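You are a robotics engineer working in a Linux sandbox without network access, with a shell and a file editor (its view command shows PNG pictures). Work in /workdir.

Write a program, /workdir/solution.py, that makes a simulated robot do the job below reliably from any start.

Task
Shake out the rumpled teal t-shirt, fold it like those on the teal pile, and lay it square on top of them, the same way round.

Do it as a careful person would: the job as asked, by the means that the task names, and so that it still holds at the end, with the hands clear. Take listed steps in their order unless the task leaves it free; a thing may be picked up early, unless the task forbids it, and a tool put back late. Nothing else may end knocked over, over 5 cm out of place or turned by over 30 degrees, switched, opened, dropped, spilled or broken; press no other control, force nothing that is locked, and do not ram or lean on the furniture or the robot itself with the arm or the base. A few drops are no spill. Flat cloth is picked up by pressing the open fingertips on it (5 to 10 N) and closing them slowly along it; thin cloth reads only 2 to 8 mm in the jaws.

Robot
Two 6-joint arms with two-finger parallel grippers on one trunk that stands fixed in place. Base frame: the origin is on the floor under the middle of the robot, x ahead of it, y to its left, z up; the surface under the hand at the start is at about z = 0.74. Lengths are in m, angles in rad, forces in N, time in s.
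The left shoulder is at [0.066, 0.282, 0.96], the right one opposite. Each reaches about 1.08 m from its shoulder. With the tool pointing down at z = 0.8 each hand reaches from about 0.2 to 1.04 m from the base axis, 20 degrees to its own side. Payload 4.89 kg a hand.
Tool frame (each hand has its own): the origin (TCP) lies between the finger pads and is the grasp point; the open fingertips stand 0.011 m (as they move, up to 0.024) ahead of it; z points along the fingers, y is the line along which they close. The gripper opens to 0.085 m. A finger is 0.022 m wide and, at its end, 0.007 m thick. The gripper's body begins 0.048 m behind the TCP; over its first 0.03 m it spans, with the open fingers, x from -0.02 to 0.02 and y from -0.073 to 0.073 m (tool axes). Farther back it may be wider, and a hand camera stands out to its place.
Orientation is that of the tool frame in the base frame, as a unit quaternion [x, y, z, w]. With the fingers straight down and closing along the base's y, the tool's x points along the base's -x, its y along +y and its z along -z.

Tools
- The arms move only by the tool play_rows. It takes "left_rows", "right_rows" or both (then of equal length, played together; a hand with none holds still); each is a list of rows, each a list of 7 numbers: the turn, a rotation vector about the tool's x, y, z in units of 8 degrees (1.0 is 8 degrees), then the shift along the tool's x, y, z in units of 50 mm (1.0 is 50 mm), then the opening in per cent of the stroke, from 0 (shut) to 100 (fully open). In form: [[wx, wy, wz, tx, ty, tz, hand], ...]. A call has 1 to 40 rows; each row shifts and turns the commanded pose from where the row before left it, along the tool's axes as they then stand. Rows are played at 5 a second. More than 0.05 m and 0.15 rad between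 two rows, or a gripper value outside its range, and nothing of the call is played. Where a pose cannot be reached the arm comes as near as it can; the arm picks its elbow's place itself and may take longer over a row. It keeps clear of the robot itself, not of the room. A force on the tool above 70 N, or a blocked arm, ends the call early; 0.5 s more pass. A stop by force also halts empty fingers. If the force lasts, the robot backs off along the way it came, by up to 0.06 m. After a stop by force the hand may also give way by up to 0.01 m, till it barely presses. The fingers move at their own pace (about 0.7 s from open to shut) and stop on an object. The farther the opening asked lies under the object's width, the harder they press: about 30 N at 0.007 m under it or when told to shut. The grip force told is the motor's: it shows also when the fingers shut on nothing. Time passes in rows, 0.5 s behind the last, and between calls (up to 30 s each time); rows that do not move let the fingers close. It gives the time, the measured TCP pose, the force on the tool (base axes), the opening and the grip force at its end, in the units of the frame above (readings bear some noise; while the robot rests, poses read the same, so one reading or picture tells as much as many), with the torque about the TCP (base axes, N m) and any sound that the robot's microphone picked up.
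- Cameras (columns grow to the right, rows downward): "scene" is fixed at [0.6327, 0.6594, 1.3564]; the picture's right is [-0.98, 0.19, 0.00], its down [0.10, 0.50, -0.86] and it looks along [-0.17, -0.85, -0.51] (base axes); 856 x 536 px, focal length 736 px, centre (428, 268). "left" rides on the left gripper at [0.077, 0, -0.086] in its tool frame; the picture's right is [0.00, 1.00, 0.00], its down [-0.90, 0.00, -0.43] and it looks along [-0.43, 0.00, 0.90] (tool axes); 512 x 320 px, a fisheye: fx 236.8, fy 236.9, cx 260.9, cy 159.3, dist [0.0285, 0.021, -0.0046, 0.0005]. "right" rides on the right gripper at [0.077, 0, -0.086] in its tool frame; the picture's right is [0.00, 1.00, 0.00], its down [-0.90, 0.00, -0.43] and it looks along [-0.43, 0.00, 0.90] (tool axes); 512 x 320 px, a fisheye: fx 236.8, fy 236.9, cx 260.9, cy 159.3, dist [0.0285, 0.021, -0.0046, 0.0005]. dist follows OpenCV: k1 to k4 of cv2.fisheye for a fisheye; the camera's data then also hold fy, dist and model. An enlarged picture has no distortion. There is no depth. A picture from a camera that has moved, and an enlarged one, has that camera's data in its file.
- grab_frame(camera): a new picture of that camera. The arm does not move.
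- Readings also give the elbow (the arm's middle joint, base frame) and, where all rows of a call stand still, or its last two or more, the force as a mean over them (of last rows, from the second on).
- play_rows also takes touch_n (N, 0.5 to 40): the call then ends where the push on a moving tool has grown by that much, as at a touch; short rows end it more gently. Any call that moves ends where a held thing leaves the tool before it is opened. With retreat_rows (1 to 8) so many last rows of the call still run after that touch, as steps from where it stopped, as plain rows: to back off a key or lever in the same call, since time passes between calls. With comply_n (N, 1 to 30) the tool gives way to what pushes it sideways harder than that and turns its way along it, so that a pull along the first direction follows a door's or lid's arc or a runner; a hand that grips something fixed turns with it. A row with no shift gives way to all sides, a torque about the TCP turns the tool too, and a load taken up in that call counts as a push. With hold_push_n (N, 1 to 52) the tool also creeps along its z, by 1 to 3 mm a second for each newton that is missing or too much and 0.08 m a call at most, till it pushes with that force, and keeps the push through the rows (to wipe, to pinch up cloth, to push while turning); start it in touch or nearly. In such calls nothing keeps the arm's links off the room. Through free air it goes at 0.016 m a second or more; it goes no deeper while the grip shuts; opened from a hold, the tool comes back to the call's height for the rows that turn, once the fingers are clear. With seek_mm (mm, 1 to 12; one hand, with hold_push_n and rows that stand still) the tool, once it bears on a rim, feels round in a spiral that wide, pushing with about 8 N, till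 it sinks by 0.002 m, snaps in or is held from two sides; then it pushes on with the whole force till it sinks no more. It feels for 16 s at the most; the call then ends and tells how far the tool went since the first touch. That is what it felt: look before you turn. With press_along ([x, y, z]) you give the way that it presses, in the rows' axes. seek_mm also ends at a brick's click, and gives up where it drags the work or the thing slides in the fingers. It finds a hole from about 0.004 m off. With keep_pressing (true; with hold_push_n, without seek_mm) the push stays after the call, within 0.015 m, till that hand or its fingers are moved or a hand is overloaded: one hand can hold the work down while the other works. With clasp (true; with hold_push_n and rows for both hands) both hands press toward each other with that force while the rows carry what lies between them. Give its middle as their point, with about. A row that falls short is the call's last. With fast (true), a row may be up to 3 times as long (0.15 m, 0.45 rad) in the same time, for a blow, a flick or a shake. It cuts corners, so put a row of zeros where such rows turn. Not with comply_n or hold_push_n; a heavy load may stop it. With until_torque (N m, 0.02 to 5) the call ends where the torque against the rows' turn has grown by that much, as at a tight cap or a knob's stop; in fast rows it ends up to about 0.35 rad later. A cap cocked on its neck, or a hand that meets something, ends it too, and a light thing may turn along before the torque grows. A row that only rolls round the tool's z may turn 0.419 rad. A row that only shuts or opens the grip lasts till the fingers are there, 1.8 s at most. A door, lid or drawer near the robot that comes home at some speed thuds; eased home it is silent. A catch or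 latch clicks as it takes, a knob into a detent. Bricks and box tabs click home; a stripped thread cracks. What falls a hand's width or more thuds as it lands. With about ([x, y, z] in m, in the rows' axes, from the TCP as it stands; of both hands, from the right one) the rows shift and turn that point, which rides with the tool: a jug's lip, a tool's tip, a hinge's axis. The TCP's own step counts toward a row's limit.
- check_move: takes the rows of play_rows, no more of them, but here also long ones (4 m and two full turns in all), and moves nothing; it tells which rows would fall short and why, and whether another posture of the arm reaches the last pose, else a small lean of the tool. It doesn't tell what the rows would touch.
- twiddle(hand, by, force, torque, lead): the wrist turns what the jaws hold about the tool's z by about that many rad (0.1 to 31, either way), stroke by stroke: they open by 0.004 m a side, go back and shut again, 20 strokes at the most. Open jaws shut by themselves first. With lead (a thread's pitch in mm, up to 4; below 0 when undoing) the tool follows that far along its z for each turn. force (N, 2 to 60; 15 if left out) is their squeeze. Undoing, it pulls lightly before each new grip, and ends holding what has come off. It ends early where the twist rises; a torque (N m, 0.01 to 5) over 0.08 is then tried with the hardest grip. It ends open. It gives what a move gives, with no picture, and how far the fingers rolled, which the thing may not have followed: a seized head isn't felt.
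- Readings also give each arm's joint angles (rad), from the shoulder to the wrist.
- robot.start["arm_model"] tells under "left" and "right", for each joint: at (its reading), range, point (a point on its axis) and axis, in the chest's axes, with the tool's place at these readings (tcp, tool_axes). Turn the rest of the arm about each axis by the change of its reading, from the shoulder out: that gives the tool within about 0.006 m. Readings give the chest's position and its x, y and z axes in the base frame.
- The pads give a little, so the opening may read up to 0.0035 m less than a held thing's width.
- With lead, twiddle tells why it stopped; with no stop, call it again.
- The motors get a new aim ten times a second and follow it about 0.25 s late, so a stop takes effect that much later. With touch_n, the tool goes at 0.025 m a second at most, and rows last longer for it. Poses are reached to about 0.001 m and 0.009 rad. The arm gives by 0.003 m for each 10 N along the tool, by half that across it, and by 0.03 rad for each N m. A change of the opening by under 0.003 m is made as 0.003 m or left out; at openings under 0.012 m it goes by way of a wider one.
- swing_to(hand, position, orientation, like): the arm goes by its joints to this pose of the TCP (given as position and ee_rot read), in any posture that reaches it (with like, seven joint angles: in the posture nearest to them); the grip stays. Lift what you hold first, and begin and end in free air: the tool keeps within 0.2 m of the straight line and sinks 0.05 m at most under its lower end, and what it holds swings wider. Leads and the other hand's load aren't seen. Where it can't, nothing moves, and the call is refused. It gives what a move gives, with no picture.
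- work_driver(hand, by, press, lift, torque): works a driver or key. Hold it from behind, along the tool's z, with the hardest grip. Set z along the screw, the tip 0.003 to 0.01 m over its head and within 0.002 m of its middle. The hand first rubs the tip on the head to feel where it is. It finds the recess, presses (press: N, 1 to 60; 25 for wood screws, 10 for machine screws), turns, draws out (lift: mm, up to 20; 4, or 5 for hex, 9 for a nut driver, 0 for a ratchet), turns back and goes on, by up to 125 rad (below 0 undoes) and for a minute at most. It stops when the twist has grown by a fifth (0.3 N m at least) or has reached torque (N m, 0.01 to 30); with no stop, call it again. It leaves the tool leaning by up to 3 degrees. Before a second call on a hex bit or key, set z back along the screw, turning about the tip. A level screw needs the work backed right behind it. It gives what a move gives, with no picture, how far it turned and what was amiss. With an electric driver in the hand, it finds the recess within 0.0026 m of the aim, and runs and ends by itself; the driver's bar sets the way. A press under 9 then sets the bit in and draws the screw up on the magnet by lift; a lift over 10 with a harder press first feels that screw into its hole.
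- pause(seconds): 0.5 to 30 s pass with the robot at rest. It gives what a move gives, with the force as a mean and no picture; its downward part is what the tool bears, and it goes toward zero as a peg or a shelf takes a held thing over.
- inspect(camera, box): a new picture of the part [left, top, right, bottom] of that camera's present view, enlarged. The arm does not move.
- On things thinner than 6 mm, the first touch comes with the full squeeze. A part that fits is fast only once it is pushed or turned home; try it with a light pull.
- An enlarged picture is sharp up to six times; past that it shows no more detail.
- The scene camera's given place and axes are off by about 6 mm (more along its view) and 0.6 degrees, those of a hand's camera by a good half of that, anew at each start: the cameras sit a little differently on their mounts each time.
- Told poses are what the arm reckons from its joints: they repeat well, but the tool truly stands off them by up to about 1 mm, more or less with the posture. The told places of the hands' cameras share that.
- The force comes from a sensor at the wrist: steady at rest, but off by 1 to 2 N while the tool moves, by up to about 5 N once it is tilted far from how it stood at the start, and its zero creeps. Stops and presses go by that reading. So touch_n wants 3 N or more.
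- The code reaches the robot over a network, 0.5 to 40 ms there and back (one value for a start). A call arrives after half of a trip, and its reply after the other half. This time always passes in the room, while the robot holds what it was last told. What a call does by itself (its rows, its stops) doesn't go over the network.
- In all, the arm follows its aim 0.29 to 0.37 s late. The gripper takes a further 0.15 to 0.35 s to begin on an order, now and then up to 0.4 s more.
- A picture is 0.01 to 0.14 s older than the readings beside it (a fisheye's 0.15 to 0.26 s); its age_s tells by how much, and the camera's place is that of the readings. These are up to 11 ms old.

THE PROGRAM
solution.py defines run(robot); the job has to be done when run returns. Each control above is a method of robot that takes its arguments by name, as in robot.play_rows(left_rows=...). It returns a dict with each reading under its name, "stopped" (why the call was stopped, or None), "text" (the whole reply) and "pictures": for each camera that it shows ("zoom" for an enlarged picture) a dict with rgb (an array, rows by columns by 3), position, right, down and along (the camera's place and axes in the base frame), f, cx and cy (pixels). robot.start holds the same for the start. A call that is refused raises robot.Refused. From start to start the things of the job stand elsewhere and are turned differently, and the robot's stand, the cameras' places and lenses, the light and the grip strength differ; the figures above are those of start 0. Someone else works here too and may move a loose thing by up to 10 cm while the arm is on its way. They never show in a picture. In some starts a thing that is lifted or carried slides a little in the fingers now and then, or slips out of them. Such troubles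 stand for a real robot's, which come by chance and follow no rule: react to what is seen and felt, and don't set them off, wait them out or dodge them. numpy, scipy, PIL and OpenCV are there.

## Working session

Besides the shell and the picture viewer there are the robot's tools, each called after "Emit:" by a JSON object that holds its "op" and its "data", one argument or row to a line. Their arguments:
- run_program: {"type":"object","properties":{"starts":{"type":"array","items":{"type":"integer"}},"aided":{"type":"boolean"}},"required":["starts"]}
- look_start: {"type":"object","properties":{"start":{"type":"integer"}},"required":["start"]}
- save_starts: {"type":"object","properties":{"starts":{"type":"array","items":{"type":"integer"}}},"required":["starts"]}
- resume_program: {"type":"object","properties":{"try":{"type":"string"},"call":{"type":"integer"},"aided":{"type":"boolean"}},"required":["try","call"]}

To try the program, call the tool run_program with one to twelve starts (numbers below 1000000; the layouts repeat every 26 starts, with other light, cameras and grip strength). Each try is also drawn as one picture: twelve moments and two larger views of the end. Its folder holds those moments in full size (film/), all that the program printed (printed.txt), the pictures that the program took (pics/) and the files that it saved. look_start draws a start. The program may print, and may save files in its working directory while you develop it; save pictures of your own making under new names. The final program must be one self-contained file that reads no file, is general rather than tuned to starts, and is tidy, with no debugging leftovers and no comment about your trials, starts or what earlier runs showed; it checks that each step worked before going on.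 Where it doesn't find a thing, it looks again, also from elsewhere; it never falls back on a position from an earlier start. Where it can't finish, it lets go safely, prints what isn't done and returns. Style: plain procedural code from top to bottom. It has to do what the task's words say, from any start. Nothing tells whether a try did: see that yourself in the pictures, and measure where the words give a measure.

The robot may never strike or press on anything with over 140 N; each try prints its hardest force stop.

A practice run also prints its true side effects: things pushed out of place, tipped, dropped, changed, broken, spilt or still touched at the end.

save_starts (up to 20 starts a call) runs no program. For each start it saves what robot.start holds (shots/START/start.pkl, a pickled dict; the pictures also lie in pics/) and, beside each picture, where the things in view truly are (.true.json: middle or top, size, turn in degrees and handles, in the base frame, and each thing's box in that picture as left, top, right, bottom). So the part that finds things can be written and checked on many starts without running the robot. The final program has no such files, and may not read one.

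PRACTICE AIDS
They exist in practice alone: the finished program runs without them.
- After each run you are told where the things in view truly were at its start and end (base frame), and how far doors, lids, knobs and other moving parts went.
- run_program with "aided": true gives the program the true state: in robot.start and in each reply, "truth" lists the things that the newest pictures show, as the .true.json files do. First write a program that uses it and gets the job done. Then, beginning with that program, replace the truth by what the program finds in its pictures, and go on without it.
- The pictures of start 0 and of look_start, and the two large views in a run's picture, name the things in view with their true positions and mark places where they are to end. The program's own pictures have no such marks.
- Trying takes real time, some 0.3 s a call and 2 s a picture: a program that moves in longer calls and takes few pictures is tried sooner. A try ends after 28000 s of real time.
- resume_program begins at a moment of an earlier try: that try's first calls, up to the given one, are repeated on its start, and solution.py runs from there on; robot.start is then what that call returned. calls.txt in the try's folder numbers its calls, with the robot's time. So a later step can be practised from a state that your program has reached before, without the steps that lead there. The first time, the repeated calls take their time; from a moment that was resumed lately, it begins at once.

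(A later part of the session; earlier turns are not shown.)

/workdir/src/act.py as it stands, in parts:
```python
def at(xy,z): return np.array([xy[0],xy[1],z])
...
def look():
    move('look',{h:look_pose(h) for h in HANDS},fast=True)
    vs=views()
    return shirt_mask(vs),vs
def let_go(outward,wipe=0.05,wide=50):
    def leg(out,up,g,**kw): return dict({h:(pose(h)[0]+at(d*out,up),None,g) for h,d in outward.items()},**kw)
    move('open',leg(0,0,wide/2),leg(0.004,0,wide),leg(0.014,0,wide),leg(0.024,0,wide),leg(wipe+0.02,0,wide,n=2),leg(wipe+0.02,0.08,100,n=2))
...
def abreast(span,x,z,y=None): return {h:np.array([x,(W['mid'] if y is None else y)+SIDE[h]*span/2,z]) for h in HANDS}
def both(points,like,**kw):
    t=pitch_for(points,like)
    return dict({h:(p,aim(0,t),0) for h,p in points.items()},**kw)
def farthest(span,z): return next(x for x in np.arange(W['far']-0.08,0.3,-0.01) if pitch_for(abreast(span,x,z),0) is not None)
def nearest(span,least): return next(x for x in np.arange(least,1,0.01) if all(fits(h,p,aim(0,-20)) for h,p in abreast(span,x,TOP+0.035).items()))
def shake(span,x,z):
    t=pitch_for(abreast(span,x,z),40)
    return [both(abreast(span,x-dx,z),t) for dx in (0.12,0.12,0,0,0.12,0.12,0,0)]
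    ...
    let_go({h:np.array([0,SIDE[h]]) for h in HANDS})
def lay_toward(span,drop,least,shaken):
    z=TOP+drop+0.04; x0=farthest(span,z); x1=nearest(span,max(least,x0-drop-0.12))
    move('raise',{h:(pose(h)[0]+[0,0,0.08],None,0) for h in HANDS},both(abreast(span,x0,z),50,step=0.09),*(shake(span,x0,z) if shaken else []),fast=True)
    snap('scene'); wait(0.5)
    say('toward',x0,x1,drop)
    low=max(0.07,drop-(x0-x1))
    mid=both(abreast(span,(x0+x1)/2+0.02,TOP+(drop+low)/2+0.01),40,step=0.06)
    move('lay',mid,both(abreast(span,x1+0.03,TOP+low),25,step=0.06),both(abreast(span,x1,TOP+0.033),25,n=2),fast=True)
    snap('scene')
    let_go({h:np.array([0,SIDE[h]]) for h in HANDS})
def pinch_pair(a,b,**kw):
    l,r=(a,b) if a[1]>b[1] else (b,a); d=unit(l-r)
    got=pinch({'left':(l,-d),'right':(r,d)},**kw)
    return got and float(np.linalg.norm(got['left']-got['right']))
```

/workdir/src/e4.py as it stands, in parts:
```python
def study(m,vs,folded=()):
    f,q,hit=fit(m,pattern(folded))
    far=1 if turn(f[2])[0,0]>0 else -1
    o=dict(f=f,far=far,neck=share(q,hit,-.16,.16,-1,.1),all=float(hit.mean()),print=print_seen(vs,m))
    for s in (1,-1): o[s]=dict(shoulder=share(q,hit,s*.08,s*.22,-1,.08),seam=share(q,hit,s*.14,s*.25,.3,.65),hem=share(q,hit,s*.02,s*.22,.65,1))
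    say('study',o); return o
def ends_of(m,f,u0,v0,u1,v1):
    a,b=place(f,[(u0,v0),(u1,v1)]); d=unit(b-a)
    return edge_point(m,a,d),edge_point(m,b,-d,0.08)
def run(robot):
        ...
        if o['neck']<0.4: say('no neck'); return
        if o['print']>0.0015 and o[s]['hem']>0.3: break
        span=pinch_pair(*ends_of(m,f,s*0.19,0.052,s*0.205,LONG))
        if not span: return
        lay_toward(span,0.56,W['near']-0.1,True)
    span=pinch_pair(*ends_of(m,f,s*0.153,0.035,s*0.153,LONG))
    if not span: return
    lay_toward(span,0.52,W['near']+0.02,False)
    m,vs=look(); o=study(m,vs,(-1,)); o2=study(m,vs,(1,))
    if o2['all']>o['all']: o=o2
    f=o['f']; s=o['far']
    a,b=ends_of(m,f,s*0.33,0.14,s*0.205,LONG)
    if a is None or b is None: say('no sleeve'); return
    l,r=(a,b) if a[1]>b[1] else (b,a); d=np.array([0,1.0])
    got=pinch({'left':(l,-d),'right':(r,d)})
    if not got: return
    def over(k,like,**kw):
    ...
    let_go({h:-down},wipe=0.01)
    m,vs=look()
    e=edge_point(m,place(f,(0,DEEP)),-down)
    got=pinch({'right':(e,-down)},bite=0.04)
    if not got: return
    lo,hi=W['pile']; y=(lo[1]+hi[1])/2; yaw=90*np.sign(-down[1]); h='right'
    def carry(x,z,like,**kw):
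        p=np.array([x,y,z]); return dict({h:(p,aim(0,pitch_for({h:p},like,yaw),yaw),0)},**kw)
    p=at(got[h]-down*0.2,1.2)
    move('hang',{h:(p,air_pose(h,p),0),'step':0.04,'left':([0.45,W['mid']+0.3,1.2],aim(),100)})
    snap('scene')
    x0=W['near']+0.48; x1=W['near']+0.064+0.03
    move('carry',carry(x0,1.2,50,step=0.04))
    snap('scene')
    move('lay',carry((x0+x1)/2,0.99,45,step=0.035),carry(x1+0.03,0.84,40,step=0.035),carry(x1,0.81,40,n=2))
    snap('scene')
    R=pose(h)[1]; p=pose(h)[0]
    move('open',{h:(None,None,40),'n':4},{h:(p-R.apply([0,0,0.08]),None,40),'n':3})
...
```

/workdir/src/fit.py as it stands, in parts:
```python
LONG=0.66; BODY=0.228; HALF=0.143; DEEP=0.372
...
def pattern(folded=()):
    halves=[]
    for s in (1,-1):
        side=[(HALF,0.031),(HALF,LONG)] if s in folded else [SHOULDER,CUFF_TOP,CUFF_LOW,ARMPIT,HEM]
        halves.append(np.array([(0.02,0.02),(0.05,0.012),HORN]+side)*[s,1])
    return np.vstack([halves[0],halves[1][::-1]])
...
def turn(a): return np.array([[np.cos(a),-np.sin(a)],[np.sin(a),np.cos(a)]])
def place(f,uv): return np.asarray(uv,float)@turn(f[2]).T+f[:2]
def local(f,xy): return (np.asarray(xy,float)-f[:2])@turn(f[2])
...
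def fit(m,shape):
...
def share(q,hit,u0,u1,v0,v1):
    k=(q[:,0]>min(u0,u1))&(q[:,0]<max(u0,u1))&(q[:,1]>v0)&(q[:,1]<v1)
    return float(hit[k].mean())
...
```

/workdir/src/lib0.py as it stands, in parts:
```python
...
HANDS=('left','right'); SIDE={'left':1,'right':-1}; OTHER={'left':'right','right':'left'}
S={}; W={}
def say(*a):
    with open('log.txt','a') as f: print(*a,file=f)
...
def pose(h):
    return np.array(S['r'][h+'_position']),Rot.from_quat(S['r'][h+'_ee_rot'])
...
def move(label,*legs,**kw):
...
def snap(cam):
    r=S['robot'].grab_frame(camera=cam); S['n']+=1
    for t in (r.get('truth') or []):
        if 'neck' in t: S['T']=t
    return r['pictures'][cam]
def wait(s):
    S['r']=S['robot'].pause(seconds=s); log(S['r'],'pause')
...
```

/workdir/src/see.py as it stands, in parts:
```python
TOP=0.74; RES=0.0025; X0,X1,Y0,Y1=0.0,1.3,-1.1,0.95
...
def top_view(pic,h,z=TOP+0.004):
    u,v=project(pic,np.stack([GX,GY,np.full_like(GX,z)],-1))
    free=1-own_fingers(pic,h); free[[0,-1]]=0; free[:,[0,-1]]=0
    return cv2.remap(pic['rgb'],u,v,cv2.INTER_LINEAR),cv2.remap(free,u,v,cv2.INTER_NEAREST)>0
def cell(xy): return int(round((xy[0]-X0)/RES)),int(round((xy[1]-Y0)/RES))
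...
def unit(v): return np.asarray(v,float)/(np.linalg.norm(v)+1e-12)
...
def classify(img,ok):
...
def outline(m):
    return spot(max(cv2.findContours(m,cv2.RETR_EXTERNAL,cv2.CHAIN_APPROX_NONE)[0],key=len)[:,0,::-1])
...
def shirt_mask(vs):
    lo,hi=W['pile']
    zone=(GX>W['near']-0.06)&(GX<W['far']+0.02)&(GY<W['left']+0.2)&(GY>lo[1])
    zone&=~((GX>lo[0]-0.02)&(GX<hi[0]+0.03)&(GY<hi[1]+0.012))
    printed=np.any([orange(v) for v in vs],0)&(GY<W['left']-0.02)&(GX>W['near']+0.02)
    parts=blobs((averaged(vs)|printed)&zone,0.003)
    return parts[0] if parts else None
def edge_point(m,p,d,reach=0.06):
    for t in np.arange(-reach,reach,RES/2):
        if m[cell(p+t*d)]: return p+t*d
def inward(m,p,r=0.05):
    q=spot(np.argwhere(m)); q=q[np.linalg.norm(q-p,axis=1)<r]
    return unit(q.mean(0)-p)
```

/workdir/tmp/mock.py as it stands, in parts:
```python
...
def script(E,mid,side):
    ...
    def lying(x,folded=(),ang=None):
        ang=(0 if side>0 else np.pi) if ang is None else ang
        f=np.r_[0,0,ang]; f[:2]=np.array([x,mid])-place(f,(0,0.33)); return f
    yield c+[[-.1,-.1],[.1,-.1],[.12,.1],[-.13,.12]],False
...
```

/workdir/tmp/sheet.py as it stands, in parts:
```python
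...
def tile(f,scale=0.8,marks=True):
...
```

```bash
cd /workdir && sed -i 's/f=np.r_\[0,0,ang\]/f=np.r_[0.0,0,ang]/' tmp/mock.py && python3 tmp/mock.py; tail -32 /tmp/mock/log.txt | cut -c1-170
```

```text
0.44 0.12 1 t 108 calls 61 left 0 [(59, 'r', [0.5, -0.44, 0.85], 0.168, 0.94), (59, 'r', [0.48, -0.44, 0.87], 0.152, 0.93)]
0.44 0.12 -1 t 110 calls 61 left 0 [(59, 'r', [0.5, -0.44, 0.85], 0.168, 0.94), (59, 'r', [0.48, -0.44, 0.87], 0.152, 0.93)]
0.44 -0.17 1 t 109 calls 61 left 0 []
0.44 -0.17 -1 t 110 calls 61 left 0 []
0.54 0.03 1 t 108 calls 61 left 0 []
0.54 0.03 -1 t 109 calls 61 left 0 []
0.49 0.19 1 t 107 calls 61 left 0 []
0.49 0.19 -1 t 109 calls 61 left 0 []
0.29 -0.02 1 t 108 calls 61 left 0 [(43, 'r', [0.42, -0.25, 0.78], 0.169, 1.0), (43, 'r', [0.42, -0.25, 0.82], 0.163, 1.0), (43, 'r', [0.42, -0.25, 0.86], 0.167, 1.0)]
0.29 -0.02 -1 t 110 calls 61 left 0 []
0.19 0.17 1 t 107 calls 61 left 0 []
0.19 0.17 -1 t 109 calls 61 left 0 []
pinch {'left': (array([0.663, 0.465]), array([180.,   0., 180.])), 'right': (array([ 0.663, -0.161]), array([ 180.,    0., -180.]))}
 30 above[4] t=56.4 R1 | l [0.663, 0.455, 0.831] F[0, 0, 0] w0.05 g0 | r [0.663, -0.151, 0.831] F[0, 0, 0] w0.05 g0
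 31 pinch[10] t=58.9 R1 | l [0.663, 0.435, 0.765] F[0, 0, 0] w0.004 g0 | r [0.663, -0.131, 0.765] F[0, 0, 0] w0.004 g0
 32 raise[7] t=60.8 R1 | l [0.808, 0.453, 1.3] F[0, 0, 0] w0.004 g0 | r [0.807, -0.113, 1.3] F[0, 0, 0] w0.004 g0
 34 pause t=61.3 R1 | l [0.808, 0.453, 1.3] F[0, 0, 0] w0.004 g0 | r [0.807, -0.113, 1.3] F[0, 0, 0] w0.004 g0
toward 0.8075 0.2975000000000001 0.52
 35 lay[14] t=64.6 R1 | l [0.298, 0.453, 0.773] F[0, 0, 0] w0.004 g0 | r [0.297, -0.113, 0.773] F[0, 0, 0] w0.004 g0
 37 open[8] t=66.7 R1 | l [0.298, 0.523, 0.853] F[0, 0, 0] w0.08499999999999999 g0 | r [0.297, -0.183, 0.853] F[0, 0, 0] w0.08499999999999999 g0
 38 look[4] t=68.0 R1 | l [0.388, 0.39, 1.32] F[0, 0, 0] w0.08499999999999999 g0 | r [0.388, -0.05, 1.32] F[0, 0, 0] w0.08499999999999999 g0
study {'f': array([ 0.44167801, -0.17725494,  6.28208107]), 'far': 1, 'neck': 0.6489122104648575, 'all': 0.5302416457479674, 'print': 0.0, 1: {'shoulder': 0.2561727514261
study {'f': array([0.44245859, 0.50020663, 3.14178187]), 'far': -1, 'neck': 0.9812343883540076, 'all': 0.9769061474002808, 'print': 0.0, 1: {'shoulder': 0.977043544122720
pinch {'left': (array([0.773, 0.363]), array([180.,  25., 180.])), 'right': (array([ 0.647, -0.161]), array([180.,   0., 180.]))}
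 39 above[5] t=69.5 R1 | l [0.764, 0.353, 0.832] F[0, 0, 0] w0.05 g0 | r [0.647, -0.151, 0.831] F[0, 0, 0] w0.05 g0
 40 pinch[10] t=72.0 R1 | l [0.763, 0.333, 0.765] F[0, 0, 0] w0.004 g0 | r [0.647, -0.131, 0.765] F[0, 0, 0] w0.004 g0
 41 fold[12] t=74.9 R1 | l [0.413, 0.333, 0.776] F[0, 0, 0] w0.004 g0 | r [0.539, -0.131, 0.776] F[0, 0, 0] w0.004 g0
 43 open[8] t=77.0 R1 | l [0.413, 0.403, 0.856] F[0, 0, 0] w0.08499999999999999 g0 | r [0.539, -0.201, 0.856] F[0, 0, 0] w0.08499999999999999 g0
 44 look[4] t=78.3 R1 | l [0.388, 0.39, 1.32] F[0, 0, 0] w0.08499999999999999 g0 | r [0.388, -0.05, 1.32] F[0, 0, 0] w0.08499999999999999 g0
study {'f': array([0.44250704, 0.50026327, 3.14155193]), 'far': -1, 'neck': 0.9790839036647706, 'all': 0.9829138907569888, 'print': 0.0, 1: {'shoulder': 0.983473306693812
pinch {'left': (array([ 0.442, -0.161]), array([ 180.,    0., -180.]))}
 45 above[6] t=80.0 R1 | l [0.442, -0.151, 0.831] F[0, 0, 0] w0.05 g0 | r [0.388, -0.05, 1.32] F[0, 0, 0] w0.08499999999999999 g0
 46 pinch[10] t=82.5 R1 | l [0.442, -0.131, 0.765] F[0, 0, 0] w0.004 g0 | r [0.388, -0.05, 1.32] F[0, 0, 0] w0.08499999999999999 g0
 47 hem[20] t=87.0 R1 | l [0.443, 0.378, 0.785] F[0, 0, 0] w0.004 g0 | r [0.388, -0.05, 1.32] F[0, 0, 0] w0.08499999999999999 g0
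 49 open[8] t=89.1 R1 | l [0.443, 0.408, 0.865] F[0, 0, 0] w0.08499999999999999 g0 | r [0.388, -0.05, 1.32] F[0, 0, 0] w0.08499999999999999 g0
 50 look[4] t=90.4 R1 | l [0.387, 0.39, 1.32] F[0, 0, 0] w0.08499999999999999 g0 | r [0.388, -0.05, 1.32] F[0, 0, 0] w0.08499999999999999 g0
pinch {'right': (array([0.442, 0.127]), array([180.,   0., 180.]))}
 51 above[4] t=91.7 R1 | l [0.387, 0.39, 1.32] F[0, 0, 0] w0.08499999999999999 g0 | r [0.442, 0.14, 0.83] F[0, 0, 0] w0.05499999999999999 g0
 52 pinch[10] t=94.2 R1 | l [0.387, 0.39, 1.32] F[0, 0, 0] w0.08499999999999999 g0 | r [0.442, 0.162, 0.765] F[0, 0, 0] w0.004 g0
 53 hang[12] t=97.1 R1 | l [0.45, 0.47, 1.2] F[0, 0, 0] w0.08499999999999999 g0 | r [0.443, 0.362, 1.2] F[0, 0, 0] w0.004 g0
 55 carry[20] t=101.6 R1 | l [0.45, 0.47, 1.2] F[0, 0, 0] w0.08499999999999999 g0 | r [0.667, -0.394, 1.2] F[0, 0, 0] w0.004 g0
 57 lay[18] t=105.7 R1 | l [0.45, 0.47, 1.2] F[0, 0, 0] w0.08499999999999999 g0 | r [0.282, -0.394, 0.81] F[0, 0, 0] w0.004 g0
 59 open[7] t=107.6 R1 | l [0.45, 0.47, 1.2] F[0, 0, 0] w0.08499999999999999 g0 | r [0.309, -0.394, 0.885] F[0, 0, 0] w0.033999999999999996 g0
 60 look[4] t=108.9 R1 | l [0.45, 0.47, 1.2] F[0, 0, 0] w0.08499999999999999 g0 | r [0.388, -0.394, 1.32] F[0, 0, 0] w0.08499999999999999 g0
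```

```bash
cd /workdir && python3 - <<'E'
s=open('src/e4.py').read()
s=s.replace("p=at(got[h]-down*0.2,1.2)","p=at(got[h]-down*0.1,1.2)").replace("[0.45,W['mid']+0.3,1.2]","[0.45,W['mid']+0.6,1.25]")
open('src/e4.py','w').write(s)
E
cat > mk.sh <<'E'
cd /workdir; cat src/lib0.py src/see.py src/fit.py src/act.py src/$1.py > solution.py && python3 -c "import solution"
E
sh mk.sh e4 && python3 tmp/mock.py | cut -c1-100
```

```text
0.44 0.12 1 t 109 calls 61 left 0 [(59, 'r', [0.5, -0.44, 0.85], 0.168, 0.94), (59, 'r', [0.48, -0.4
0.44 0.12 -1 t 110 calls 61 left 0 [(59, 'r', [0.5, -0.44, 0.85], 0.168, 0.94), (59, 'r', [0.48, -0.
0.44 -0.17 1 t 109 calls 61 left 0 []
0.44 -0.17 -1 t 110 calls 61 left 0 []
0.54 0.03 1 t 108 calls 61 left 0 []
0.54 0.03 -1 t 109 calls 61 left 0 []
0.49 0.19 1 t 108 calls 61 left 0 []
0.49 0.19 -1 t 109 calls 61 left 0 []
0.29 -0.02 1 t 109 calls 61 left 0 [(43, 'r', [0.42, -0.25, 0.78], 0.169, 1.0), (43, 'r', [0.42, -0.
0.29 -0.02 -1 t 109 calls 61 left 0 []
0.19 0.17 1 t 108 calls 61 left 0 []
0.19 0.17 -1 t 108 calls 61 left 0 []
```

Emit:
{"op": "run_program", "data": {
  "starts": [6,17,13,3,22,0],
  "aided": true
}}

```text
start 6: the program crashed; ended at 62 s after 27 calls; force stops 0; side effects: none; picture: runs/008_start6/film.png
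truly, at the start (base frame, m): teal t-shirt middle [0.651, 0.057, 0.785], its own corners (two of the hem, then the upper outer ends) [[0.651, 0.045, 0.795], [0.732, 0.086, 0.741], [0.676, 0.047, 0.741], [0.623, 0.179, 0.741]], the middle of its top edge [0.647, 0.095, 0.744], 13% lying open; folded teal t-shirt middle [0.691, -0.434, 0.769], turned -89.0 degrees; folded teal t-shirt middle [0.708, -0.429, 0.749], turned -91.0 degrees
truly, at the end (base frame, m): teal t-shirt middle [0.592, 0.151, 0.721], its own corners (two of the hem, then the upper outer ends) [[0.703, 0.02, 0.751], [0.426, -0.081, 0.623], [0.412, 0.306, 0.548], [0.934, 0.258, 0.745]], the middle of its top edge [0.596, 0.434, 0.742], 63% lying open
Traceback (most recent call last):
  File "solution.py", line 325, in run
    span=pinch_pair(*ends_of(m,f,s*0.19,0.052,s*0.205,LONG))
  File "solution.py", line 288, in pinch_pair
    l,r=(a,b) if a[1]>b[1] else (b,a); d=unit(l-r)
                      ~^^^
TypeError: 'NoneType' object is not subscriptable

start 17: the program crashed; ended at 56 s after 27 calls; force stops 0; side effects: crew tee on the floor; picture: runs/008_start17/film.png
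truly, at the start (base frame, m): teal t-shirt middle [0.723, -0.039, 0.785], its own corners (two of the hem, then the upper outer ends) [[0.723, -0.051, 0.795], [0.808, -0.021, 0.741], [0.747, -0.052, 0.741], [0.712, 0.086, 0.741]], the middle of its top edge [0.725, -0.001, 0.744], 13% lying open
truly, at the end (base frame, m): teal t-shirt middle [0.436, 0.258, 0.013], its own corners (two of the hem, then the upper outer ends) [[0.532, 0.305, 0.002], [0.593, 0.053, 0.001], [0.561, 0.413, 0.006], [0.094, 0.343, 0.004]], the middle of its top edge [0.404, 0.469, 0.002], 43% lying open
Traceback (most recent call last):
  File "solution.py", line 322, in run
    m,vs=look(); o=study(m,vs); f=o['f']; s=o['far']
                   ~~~~~^^^^^^
  File "solution.py", line 292, in study
    f,q,hit=fit(m,pattern(folded))
            ~~~^^^^^^^^^^^^^^^^^^^
  File "solution.py", line 177, in fit
    votes=cv2.GaussianBlur(np.bincount(c[:,0]*270+c[:,1],weight[i],200*270).reshape(200,270),(3,3),0)
cv2.error: OpenCV(4.12.0) /io/opencv/modules/imgproc/src/filter.simd.hpp:2998: error: (-213:The function/feature is not implemented) Unsupported combination of source format (=4), and buffer format (=5) in function 'getLinearRowFilter'

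start 13: the program ran to its end; ended at 52 s after 22 calls; force stops 0; side effects: none; picture: runs/008_start13/film.png
truly, at the start (base frame, m): teal t-shirt middle [0.525, -0.085, 0.785], its own corners (two of the hem, then the upper outer ends) [[0.528, -0.097, 0.795], [0.602, -0.045, 0.741], [0.551, -0.091, 0.741], [0.482, 0.033, 0.741]], the middle of its top edge [0.517, -0.047, 0.744], 13% lying open; folded teal t-shirt middle [0.541, -0.584, 0.769], turned -89.0 degrees; folded teal t-shirt middle [0.558, -0.579, 0.749], turned -91.0 degrees
truly, at the end (base frame, m): teal t-shirt middle [0.765, 0.034, 0.746], its own corners (two of the hem, then the upper outer ends) [[0.515, -0.124, 0.742], [0.888, -0.371, 0.742], [0.545, -0.016, 0.746], [0.719, 0.369, 0.746]], the middle of its top edge [0.752, 0.294, 0.746], 55% lying open

start 3: the program crashed; ended at 97 s after 44 calls; force stops 0; side effects: crew tee on the floor; picture: runs/008_start3/film.png
truly, at the start (base frame, m): teal t-shirt middle [0.716, 0.117, 0.785], its own corners (two of the hem, then the upper outer ends) [[0.717, 0.105, 0.795], [0.797, 0.148, 0.741], [0.741, 0.108, 0.741], [0.686, 0.239, 0.741]], the middle of its top edge [0.711, 0.156, 0.744], 13% lying open
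truly, at the end (base frame, m): teal t-shirt middle [0.395, 0.206, 0.012], its own corners (two of the hem, then the upper outer ends) [[0.537, -0.056, 0.002], [0.385, -0.156, 0.014], [0.104, 0.22, 0.031], [0.518, 0.423, 0.001]], the middle of its top edge [0.318, 0.453, 0.002], 55% lying open
Traceback (most recent call last):
  File "solution.py", line 322, in run
    m,vs=look(); o=study(m,vs); f=o['f']; s=o['far']
                   ~~~~~^^^^^^
  File "solution.py", line 292, in study
    f,q,hit=fit(m,pattern(folded))
            ~~~^^^^^^^^^^^^^^^^^^^
  File "solution.py", line 177, in fit
    votes=cv2.GaussianBlur(np.bincount(c[:,0]*270+c[:,1],weight[i],200*270).reshape(200,270),(3,3),0)
cv2.error: OpenCV(4.12.0) /io/opencv/modules/imgproc/src/filter.simd.hpp:2998: error: (-213:The function/feature is not implemented) Unsupported combination of source format (=4), and buffer format (=5) in function 'getLinearRowFilter'

start 22: the program ran to its end; ended at 54 s after 24 calls; force stops 0; side effects: none; picture: runs/008_start22/film.png
truly, at the start (base frame, m): teal t-shirt middle [0.704, -0.235, 0.785], its own corners (two of the hem, then the upper outer ends) [[0.702, -0.247, 0.795], [0.789, -0.222, 0.741], [0.727, -0.249, 0.741], [0.699, -0.11, 0.741]], the middle of its top edge [0.707, -0.197, 0.744], 13% lying open; folded teal t-shirt middle [0.691, -0.734, 0.769], turned -89.0 degrees; folded teal t-shirt middle [0.708, -0.729, 0.749], turned -91.0 degrees
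truly, at the end (base frame, m): teal t-shirt middle [0.886, -0.094, 0.747], its own corners (two of the hem, then the upper outer ends) [[0.631, -0.316, 0.744], [1.039, -0.499, 0.747], [0.715, -0.104, 0.751], [0.796, 0.2, 0.741]], the middle of its top edge [0.935, 0.193, 0.76], 57% lying open

start 0: the program crashed; ended at 73 s after 35 calls; force stops 0; side effects: none; picture: runs/008_start0/film.png
truly, at the start (base frame, m): teal t-shirt middle [0.628, -0.004, 0.785], its own corners (two of the hem, then the upper outer ends) [[0.626, -0.016, 0.795], [0.713, 0.008, 0.741], [0.65, -0.018, 0.741], [0.625, 0.122, 0.741]], the middle of its top edge [0.632, 0.034, 0.744], 13% lying open
truly, at the end (base frame, m): teal t-shirt middle [0.558, 0.112, 0.724], its own corners (two of the hem, then the upper outer ends) [[0.772, -0.114, 0.757], [0.382, -0.2, 0.67], [0.393, 0.246, 0.534], [0.891, 0.301, 0.748]], the middle of its top edge [0.524, 0.397, 0.742], 67% lying open
Traceback (most recent call last):
  File "solution.py", line 325, in run
    span=pinch_pair(*ends_of(m,f,s*0.19,0.052,s*0.205,LONG))
  File "solution.py", line 288, in pinch_pair
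    l,r=(a,b) if a[1]>b[1] else (b,a); d=unit(l-r)
                      ~^^^
TypeError: 'NoneType' object is not subscriptable
```

```bash
cd /workdir && python3 tmp/sheet.py 008 -3: 0.8; grep -h "study\|toward\|no " runs/008*/log.txt | cut -c1-420; cut -c1-230 runs/008_start6/log.txt | tail -22
```

```text
study {'f': array([0.68097331, 0.31293977, 3.8826781 ]), 'far': -1, 'neck': 0.9055200859891679, 'all': 0.4308369424379419, 'print': 0.0, 1: {'shoulder': 0.8924837645029731, 'seam': 0.8190593232595207, 'hem': 0.009474371001994815}, -1: {'shoulder': 0.9299110225604459, 'seam': 2.2676570940656783e-27, 'hem': 6.362888952468546e-94}}
toward 1.005 0.32499999999999984 0.56
study {'f': array([0.52240478, 0.40693664, 3.21037186]), 'far': -1, 'neck': 0.8933060614381467, 'all': 0.34138944672011706, 'print': 0.0, 1: {'shoulder': 0.3968811377661979, 'seam': 2.602845119940414e-10, 'hem': 8.102091986615146e-12}, -1: {'shoulder': 0.9737077634042847, 'seam': 0.451950864521781, 'hem': 6.238464386632045e-26}}
study {'f': array([1.0791823 , 0.2693365 , 2.50431275]), 'far': -1, 'neck': 1.5495728352188312e-06, 'all': 0.29129930377980645, 'print': 0.0, 1: {'shoulder': 0.03464066010856749, 'seam': 0.16044386996811874, 'hem': 0.8915056836029945}, -1: {'shoulder': 9.64304160159164e-136, 'seam': 0.05879919611411652, 'hem': 0.9009696243865829}}
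no neck
study {'f': array([0.76555719, 0.30041729, 3.77537413]), 'far': -1, 'neck': 0.6931892931747987, 'all': 0.26570952964285127, 'print': 0.0, 1: {'shoulder': 0.965092290284452, 'seam': 0.3490464424698945, 'hem': 0.0006151182312574979}, -1: {'shoulder': 0.2337643991446977, 'seam': 8.777019925243742e-39, 'hem': 2.517854111698243e-67}}
toward 1.0374999999999999 0.4475000000000001 0.56
study {'f': array([1.15009758, 0.14983133, 2.62359771]), 'far': -1, 'neck': 0.003939019808008988, 'all': 0.3366003099257329, 'print': 0.0, 1: {'shoulder': 0.17490969657850675, 'seam': 0.5225273982366091, 'hem': 0.8933071495538109}, -1: {'shoulder': 7.893328421007145e-100, 'seam': 0.06402935908218166, 'hem': 0.8450584052104739}}
no neck
study {'f': array([0.64098628, 0.38715317, 4.0104037 ]), 'far': -1, 'neck': 0.7222085353813277, 'all': 0.5215261699217049, 'print': 0.0, 1: {'shoulder': 0.8442445420184749, 'seam': 0.9206540015339679, 'hem': 0.05855364280753028}, -1: {'shoulder': 0.9680465028082909, 'seam': 4.8292137049989275e-05, 'hem': 2.7154236226523617e-66}}
toward 0.9749999999999999 0.395 0.56
study {'f': array([0.58229277, 0.54394149, 3.15012092]), 'far': -1, 'neck': 0.6879558906616763, 'all': 0.43415494063100885, 'print': 0.0, 1: {'shoulder': 0.03431925336001097, 'seam': 1.2923724149927296e-51, 'hem': 0.2583792810847265}, -1: {'shoulder': 0.929562420796067, 'seam': 0.707102905266194, 'hem': 0.522541501565703}}
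toward 0.9749999999999999 0.395 0.56
study {'f': array([0.72181237, 0.29821075, 3.88828793]), 'far': -1, 'neck': 0.5393435824452797, 'all': 0.30022739833460044, 'print': 0.0, 1: {'shoulder': 0.9581731863607096, 'seam': 0.7547717752993612, 'hem': 2.8675638260698294e-12}, -1: {'shoulder': 0.7976674953944003, 'seam': 8.540848052690266e-27, 'hem': 8.849783447082204e-95}}
toward 0.9949999999999999 0.33499999999999996 0.56
study {'f': array([0.59469725, 0.43759438, 3.03492524]), 'far': -1, 'neck': 0.9113086599796614, 'all': 0.35982064563847393, 'print': 0.0, 1: {'shoulder': 0.5356311949723568, 'seam': 3.6089163168047744e-47, 'hem': 6.052276857813335e-16}, -1: {'shoulder': 0.9523544614266459, 'seam': 0.4751370699063242, 'hem': 3.400117789054813e-22}}
 13 open[8] t=38.5 R604 | l [0.978, 0.496, 0.853] F[0.1, -0.1, 0.1] w0.0852 g0.1 | r [0.978, -0.256, 0.852] F[0.2, -0.5, 0.1] w0.0852 g0.1
      T [[0.679, 0.039, 0.749], [0.961, -0.242, 0.742], [0.595, 0.014, 0.742], [1.002, 0.467, 0.743]] [0.768, 0.347, 0.742] 0.54
 14 look[5] t=40.3 R607 | l [0.6, 0.342, 1.32] F[0.2, -0.2, 0.2] w0.0852 g0.0 | r [0.599, -0.103, 1.319] F[-0.4, 0.0, -0.8] w0.0852 g0.2
      T [[0.679, 0.039, 0.749], [0.961, -0.242, 0.742], [0.595, 0.014, 0.742], [1.002, 0.467, 0.743]] [0.768, 0.347, 0.742] 0.54
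study {'f': array([0.72181237, 0.29821075, 3.88828793]), 'far': -1, 'neck': 0.5393435824452797, 'all': 0.30022739833460044, 'print': 0.0, 1: {'shoulder': 0.9581731863607096, 'seam': 0.7547717752993612, 'hem': 2.8675638260698294e-1
pinch {'left': (array([0.619, 0.129]), array([-139.,    0., -180.])), 'right': (array([ 0.971, -0.271]), array([-139.,    5., -180.]))}
 17 above[5] t=42.5 R612 | l [0.621, 0.121, 0.831] F[0.4, -0.3, 0.6] w0.0504 g0.0 | r [0.958, -0.267, 0.829] F[-0.1, 0.3, 0.2] w0.0504 g0.0
      T [[0.679, 0.039, 0.749], [0.961, -0.242, 0.742], [0.595, 0.014, 0.742], [1.002, 0.467, 0.743]] [0.768, 0.347, 0.742] 0.54
 18 pinch[10] t=46.0 R642 | l [0.639, 0.106, 0.766] F[-0.6, 1.1, 4.5] w0.0032 g10.4 | r [0.951, -0.25, 0.766] F[0.4, -0.7, 3.5] w0.0032 g8.3
      T [[0.676, 0.034, 0.749], [0.96, -0.242, 0.741], [0.589, 0.023, 0.744], [1.002, 0.467, 0.743]] [0.767, 0.342, 0.742] 0.53
 19 raise[17] t=51.2 R706 | l [0.996, 0.359, 1.336] F[-1.5, 0.3, -0.1] w0.0032 g10.2 | r [0.994, -0.114, 1.338] F[-2.9, -1.8, 1.5] w0.0032 g7.4
      T [[1.061, 0.041, 0.965], [1.024, -0.114, 1.343], [1.019, 0.366, 1.232], [1.147, 0.284, 0.773]] [1.058, 0.42, 1.115] 0.19
 21 pause t=52.3 R717 | l [0.996, 0.359, 1.336] F[-1.2, -0.1, 0.1] w0.0032 g10.6 | r [0.995, -0.114, 1.338] F[-2.8, -1.9, 1.5] w0.0032 g7.0
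      T [[1.055, 0.039, 0.966], [1.024, -0.114, 1.343], [1.013, 0.37, 1.233], [1.084, 0.281, 0.764]] [1.034, 0.423, 1.114] 0.15
toward 0.9949999999999999 0.33499999999999996 0.56
 22 lay[16] t=56.2 R751 | l [0.337, 0.356, 0.771] F[0.9, 0.1, 0.1] w0.0029 g10.1 | r [0.334, -0.117, 0.775] F[0.9, 0.6, -0.6] w0.0032 g7.4
      T [[0.703, 0.02, 0.751], [0.339, -0.116, 0.744], [0.277, 0.324, 0.683], [0.934, 0.258, 0.745]] [0.595, 0.433, 0.742] 0.73
 24 open[8] t=59.6 R777 | l [0.337, 0.426, 0.851] F[0.1, -0.1, 0.2] w0.0852 g0.1 | r [0.334, -0.187, 0.854] F[0.5, 0.4, -1.1] w0.0852 g0.1
      T [[0.703, 0.02, 0.751], [0.426, -0.081, 0.623], [0.412, 0.306, 0.548], [0.934, 0.258, 0.745]] [0.596, 0.434, 0.742] 0.63
 25 look[4] t=61.5 R779 | l [0.6, 0.34, 1.32] F[0.0, -0.2, 0.5] w0.0852 g0.1 | r [0.599, -0.102, 1.321] F[0.1, 0.3, -0.5] w0.0852 g0.0
      T [[0.703, 0.02, 0.751], [0.426, -0.081, 0.623], [0.412, 0.306, 0.548], [0.934, 0.258, 0.745]] [0.596, 0.434, 0.742] 0.63
study {'f': array([0.59469725, 0.43759438, 3.03492524]), 'far': -1, 'neck': 0.9113086599796614, 'all': 0.35982064563847393, 'print': 0.0, 1: {'shoulder': 0.5356311949723568, 'seam': 3.6089163168047744e-47, 'hem': 6.052276857813335
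```

View /workdir/tmp/m1.png

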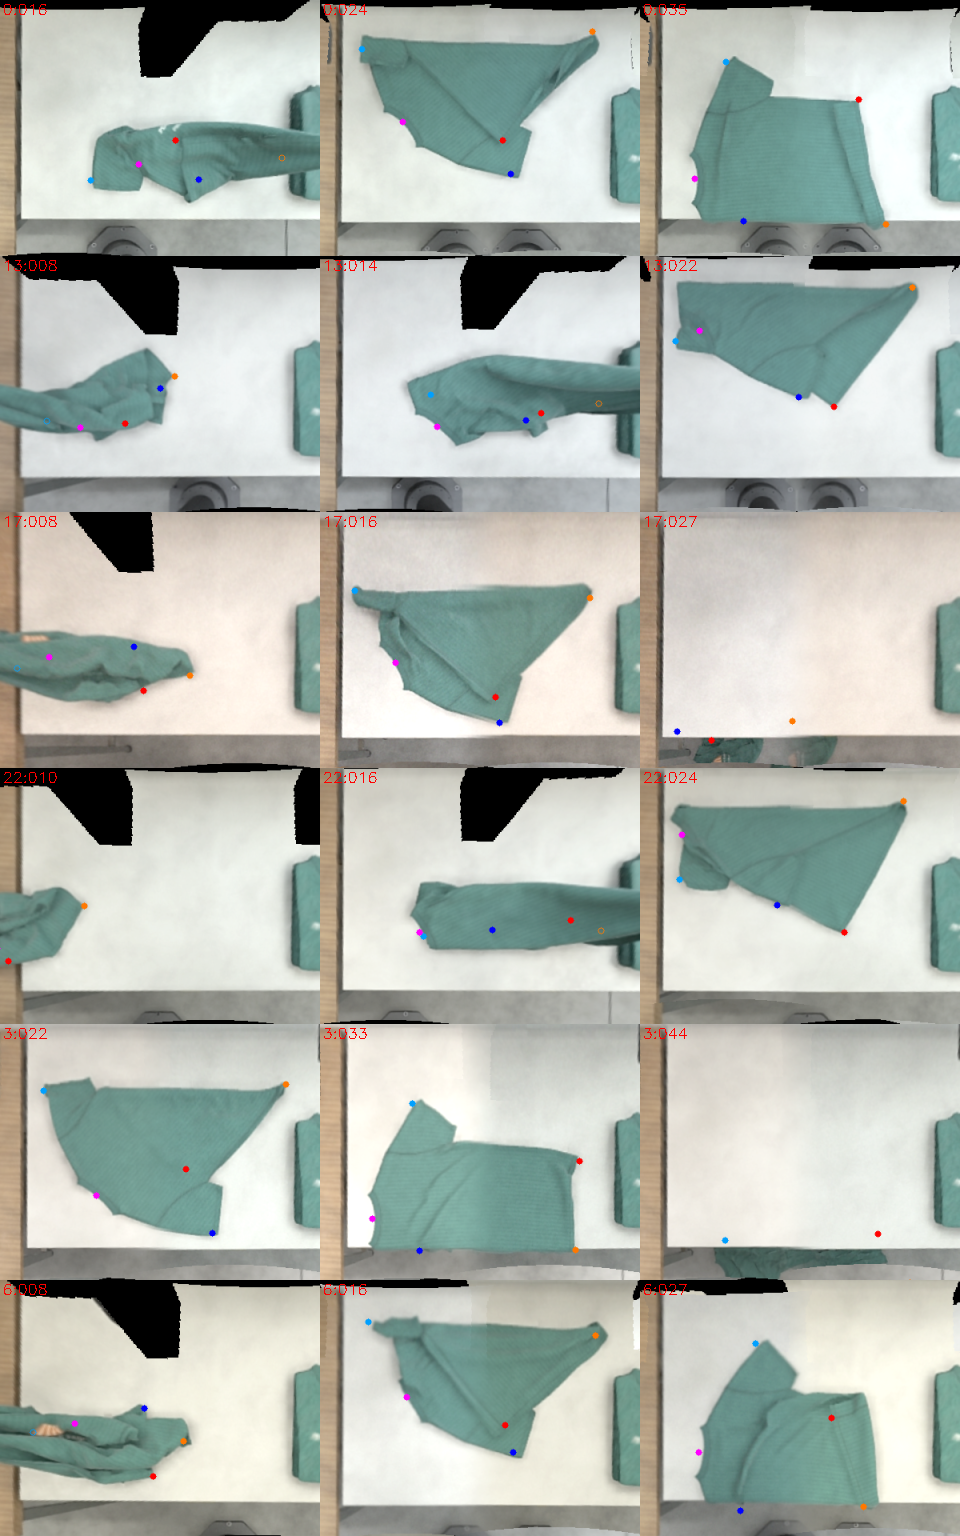

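```bash
cd /workdir && cat > tmp/ov.py <<'E'
import pickle,sys,glob
for n in ('lib0','see','fit'): exec(open(f'src/{n}.py').read())
exec(open('tmp/sheet.py').read().split("if __name__")[0].split("exec(open('src/see.py').read())")[1])
def load(fn):
    d=pickle.load(open(fn,'rb')); S['r']=d['r']; W.clear(); W.update(d['W']); vs=[]
    for h,p in d['pics'].items():
        img,ok=top_view(p,h); vs.append((*classify(img,ok),ok))
    return d,vs
def px(p,k):
    i0,j0=cell((W['near']-0.1,W['mid']-0.5)); i0=max(i0,0)
    return int(round((399.5-((p[1]-Y0)/RES-j0))*k)),int(round((319.5-((p[0]-X0)/RES-i0))*k))
if __name__=='__main__':
    k=float(sys.argv[1]); ts=[]
    for a in sys.argv[2:]:
        run,st,n,*fo=a.split(':'); fn=f'runs/{run}_start{st}/{int(n):03d}_look.pkl'
        im=tile(fn,k); d,vs=load(fn); m=shirt_mask(vs); f,q,hit=fit(m,pattern([int(x) for x in fo]))
        for p in outline(m)[::2]: cv2.circle(im,px(p,k),0,(0,0,255),-1)
        for w,g in zip(place(f,q),hit): cv2.circle(im,px(w,k),1,(255,int(255*g),0),-1)
        if d['T']: print(a,np.round(local(f,np.array(d['T']['own_corners']+[d['T']['neck']])[:,:2]),3).tolist())
        ts.append(im)
    c=2 if k>1 else 3
    ts+=[ts[0]*0]*(-len(ts)%c)
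    cv2.imwrite('tmp/m1.png',np.vstack([np.hstack(ts[i:i+c]) for i in range(0,len(ts),c)])[:,:,::-1])
E
python3 tmp/ov.py 1.5 008:3:33 008:0:35 008:6:16 008:3:22 008:13:22 008:22:24
```

```text
008:3:33 [[-0.178, 0.668], [0.101, 0.652], [0.1, 0.166], [-0.362, 0.148], [-0.002, 0.02]]
008:0:35 [[-0.213, 0.537], [0.182, 0.596], [0.14, 0.152], [-0.36, 0.131], [-0.001, 0.01]]
008:6:16 [[0.207, 0.161], [0.191, 0.559], [0.286, 0.122], [-0.32, 0.066], [-0.067, -0.004]]
008:3:22 [[0.151, 0.256], [0.217, 0.662], [0.342, 0.157], [-0.349, 0.156], [-0.011, 0.012]]
008:13:22 [[0.219, 0.652], [-0.227, 0.628], [0.26, 0.547], [0.349, 0.134], [0.278, 0.175]]
008:22:24 [[0.22, 0.662], [-0.225, 0.619], [0.252, 0.436], [0.332, 0.132], [0.208, 0.069]]
```

View /workdir/tmp/m1.png

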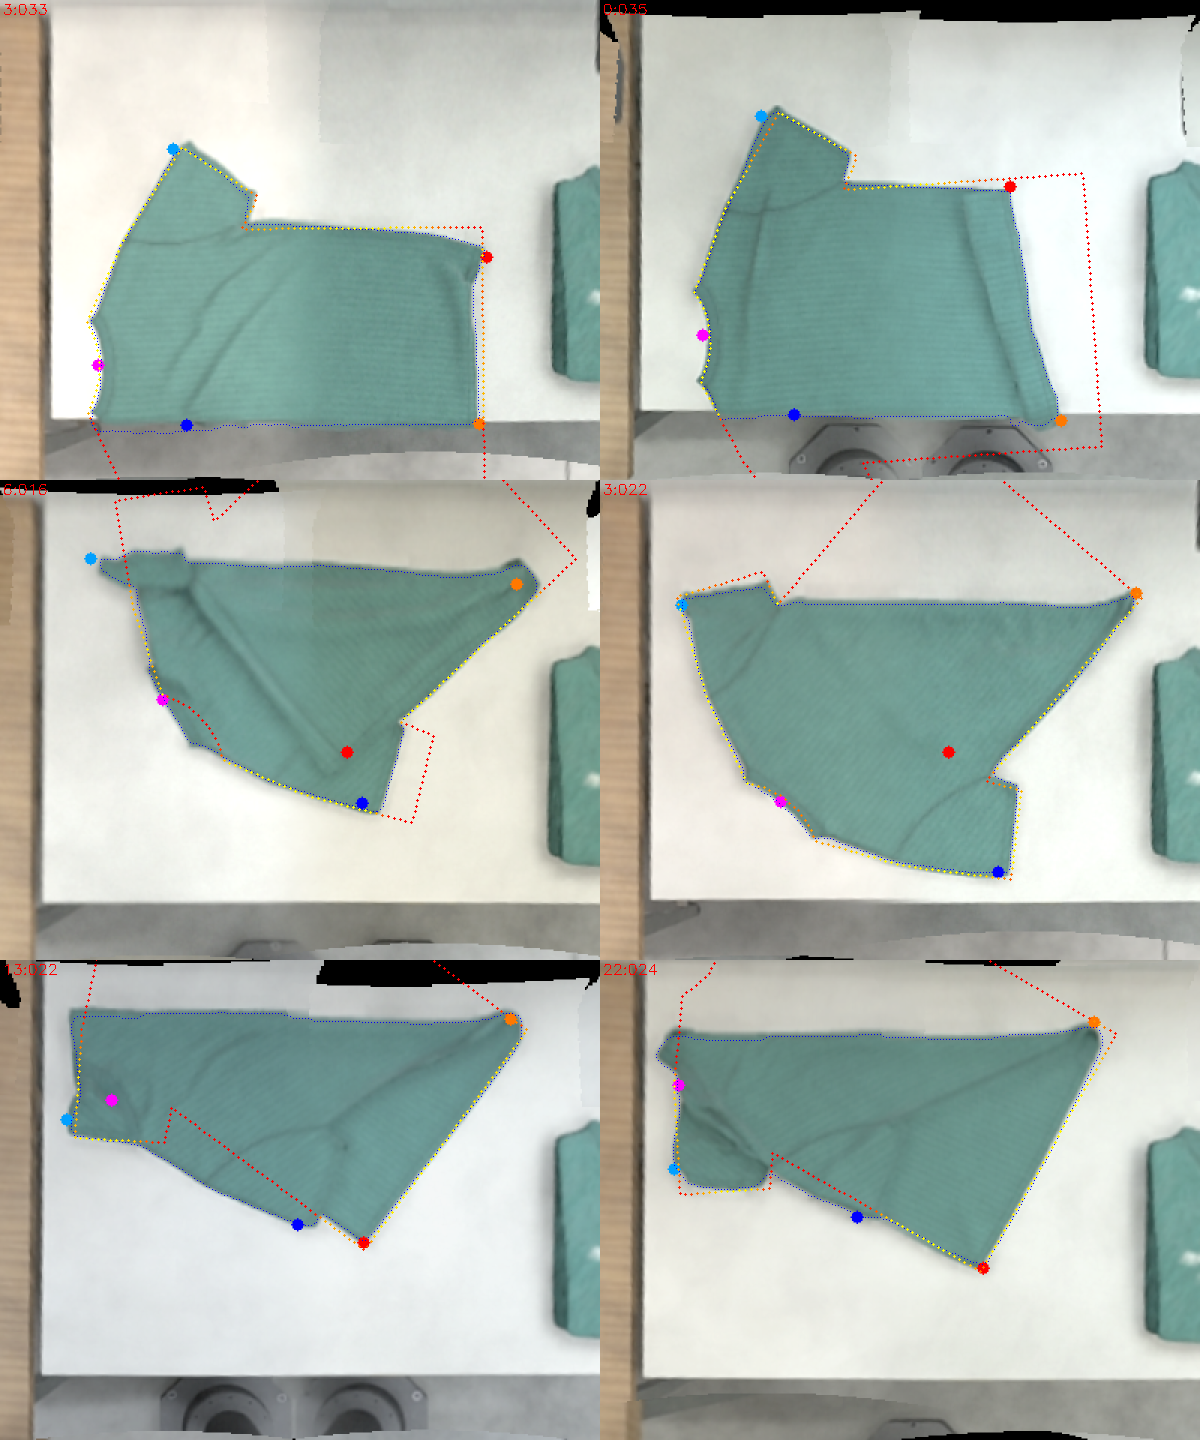

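```bash
cd /workdir && python3 - <<'E'
s=open('src/act.py').read()
a=s.index('def lay_toward'); b=s.index('def pinch_pair')
s=s[:a]+'''def tighten(most):
    r=move('tighten',{h:(pose(h)[0]+[0,SIDE[h]*most/2,0],None,0) for h in HANDS}|{'step':0.004},touch_n=4)
    wait(0.5)
    return float(pose('left')[0][1]-pose('right')[0][1])
def lay_toward(span,drop,least,shaken):
    z=TOP+drop+0.05; x0=farthest(span,z)
    move('raise',{h:(pose(h)[0]+[0,0,0.08],None,0) for h in HANDS},both(abreast(span,x0,z),50,step=0.09),fast=True)
    wait(0.5)
    was=span; span=tighten(max(0.03,0.62-span))-0.004; x0=min(x0,farthest(span,z)); x1=nearest(span,max(least,x0-drop-0.12))
    if shaken: move('shake',*shake(span,x0,z),both(abreast(span,x0,z),50,n=2),fast=True)
    snap('scene')
    say('toward',x0,x1,drop,'span',was,span)
    low=max(0.07,drop-(x0-x1))
    mid=both(abreast(span,(x0+x1)/2+0.02,TOP+(drop+low)/2+0.01),40,step=0.06)
    move('lay',mid,both(abreast(span,x1+0.03,TOP+low),25,step=0.06),both(abreast(span,x1,TOP+0.033),25,n=2),fast=True)
    snap('scene')
    let_go({h:np.array([0,SIDE[h]]) for h in HANDS})
'''+s[b:]
open('src/act.py','w').write(s)
s=open('src/e4.py').read()
a=s.index("    m,vs=look(); o=study(m,vs); f=o['f']\n"); b=s.index("    m,vs=look(); o=study(m,vs,(-1,))")
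s=s[:a]+'''    for i in range(5):
        m,vs=look()
        if m is None: return
        o=study(m,vs); f=o['f']; s=o['far']
        level=abs(np.cos(f[2]))>0.9
        if level and o['print']>0.0015 and o['neck']>0.6 and o[s]['seam']>0.5 and o[s]['hem']>0.3: break
        s=max((1,-1),key=lambda s:o[s]['seam']+0.3*o[s]['shoulder']+0.3*level*(s==o['far']))
        c=outline(m); corner=place(f,(s*BODY,LONG)); near=c[np.linalg.norm(c-corner,axis=1)<0.16]
        if not len(near): say('no corner'); return
        b=near[np.argmax(near@turn(f[2])@[s*0.6,0.8])]
        b=b+0.025*inward(m,b); a=place(f,(s*0.19,0.052)); d=unit(b-a)
        a,b=edge_point(m,a,d,0.1),edge_point(m,b,-d)
        if a is None or b is None: say('no ends'); return
        span=pinch_pair(a,b)
        if not span: say('missed'); return
        lay_toward(span,0.57,W['near']+0.05,True)
    else: return
    span=pinch_pair(*ends_of(m,f,s*0.153,0.035,s*0.153,LONG))
    if not span: return
    lay_toward(span,0.52,W['near']+0.03,False)
'''+s[b:]
s=s.replace("say('study',o)","say('study',str({k:({a:round(b,2) for a,b in v.items()} if isinstance(v,dict) else np.round(v,4).tolist()) for k,v in o.items()}))")
s=s.replace("seam=share(q,hit,s*.14,s*.25,.3,.65)","sleeve=share(q,hit,s*.14,s*.4,.07,.29),seam=share(q,hit,s*.14,s*.25,.3,.65)")
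open('src/e4.py','w').write(s)
E
sh mk.sh e4 && python3 tmp/mock.py | cut -c1-100
```

```text
0.44 0.12 1 t 119 calls 69 left 0 [(67, 'r', [0.5, -0.44, 0.85], 0.168, 0.94), (67, 'r', [0.48, -0.4
0.44 0.12 -1 t 119 calls 69 left 0 [(67, 'r', [0.5, -0.44, 0.85], 0.168, 0.94), (67, 'r', [0.48, -0.
0.44 -0.17 1 t 119 calls 69 left 0 []
0.44 -0.17 -1 t 120 calls 69 left 0 []
0.54 0.03 1 t 118 calls 69 left 0 []
0.54 0.03 -1 t 118 calls 69 left 0 []
0.49 0.19 1 t 117 calls 69 left 0 []
0.49 0.19 -1 t 118 calls 69 left 0 []
0.29 -0.02 1 t 119 calls 69 left 0 [(51, 'r', [0.42, -0.25, 0.78], 0.169, 1.0), (51, 'r', [0.42, -0.
0.29 -0.02 -1 t 119 calls 69 left 0 []
0.19 0.17 1 t 118 calls 69 left 0 []
0.19 0.17 -1 t 119 calls 69 left 0 []
```

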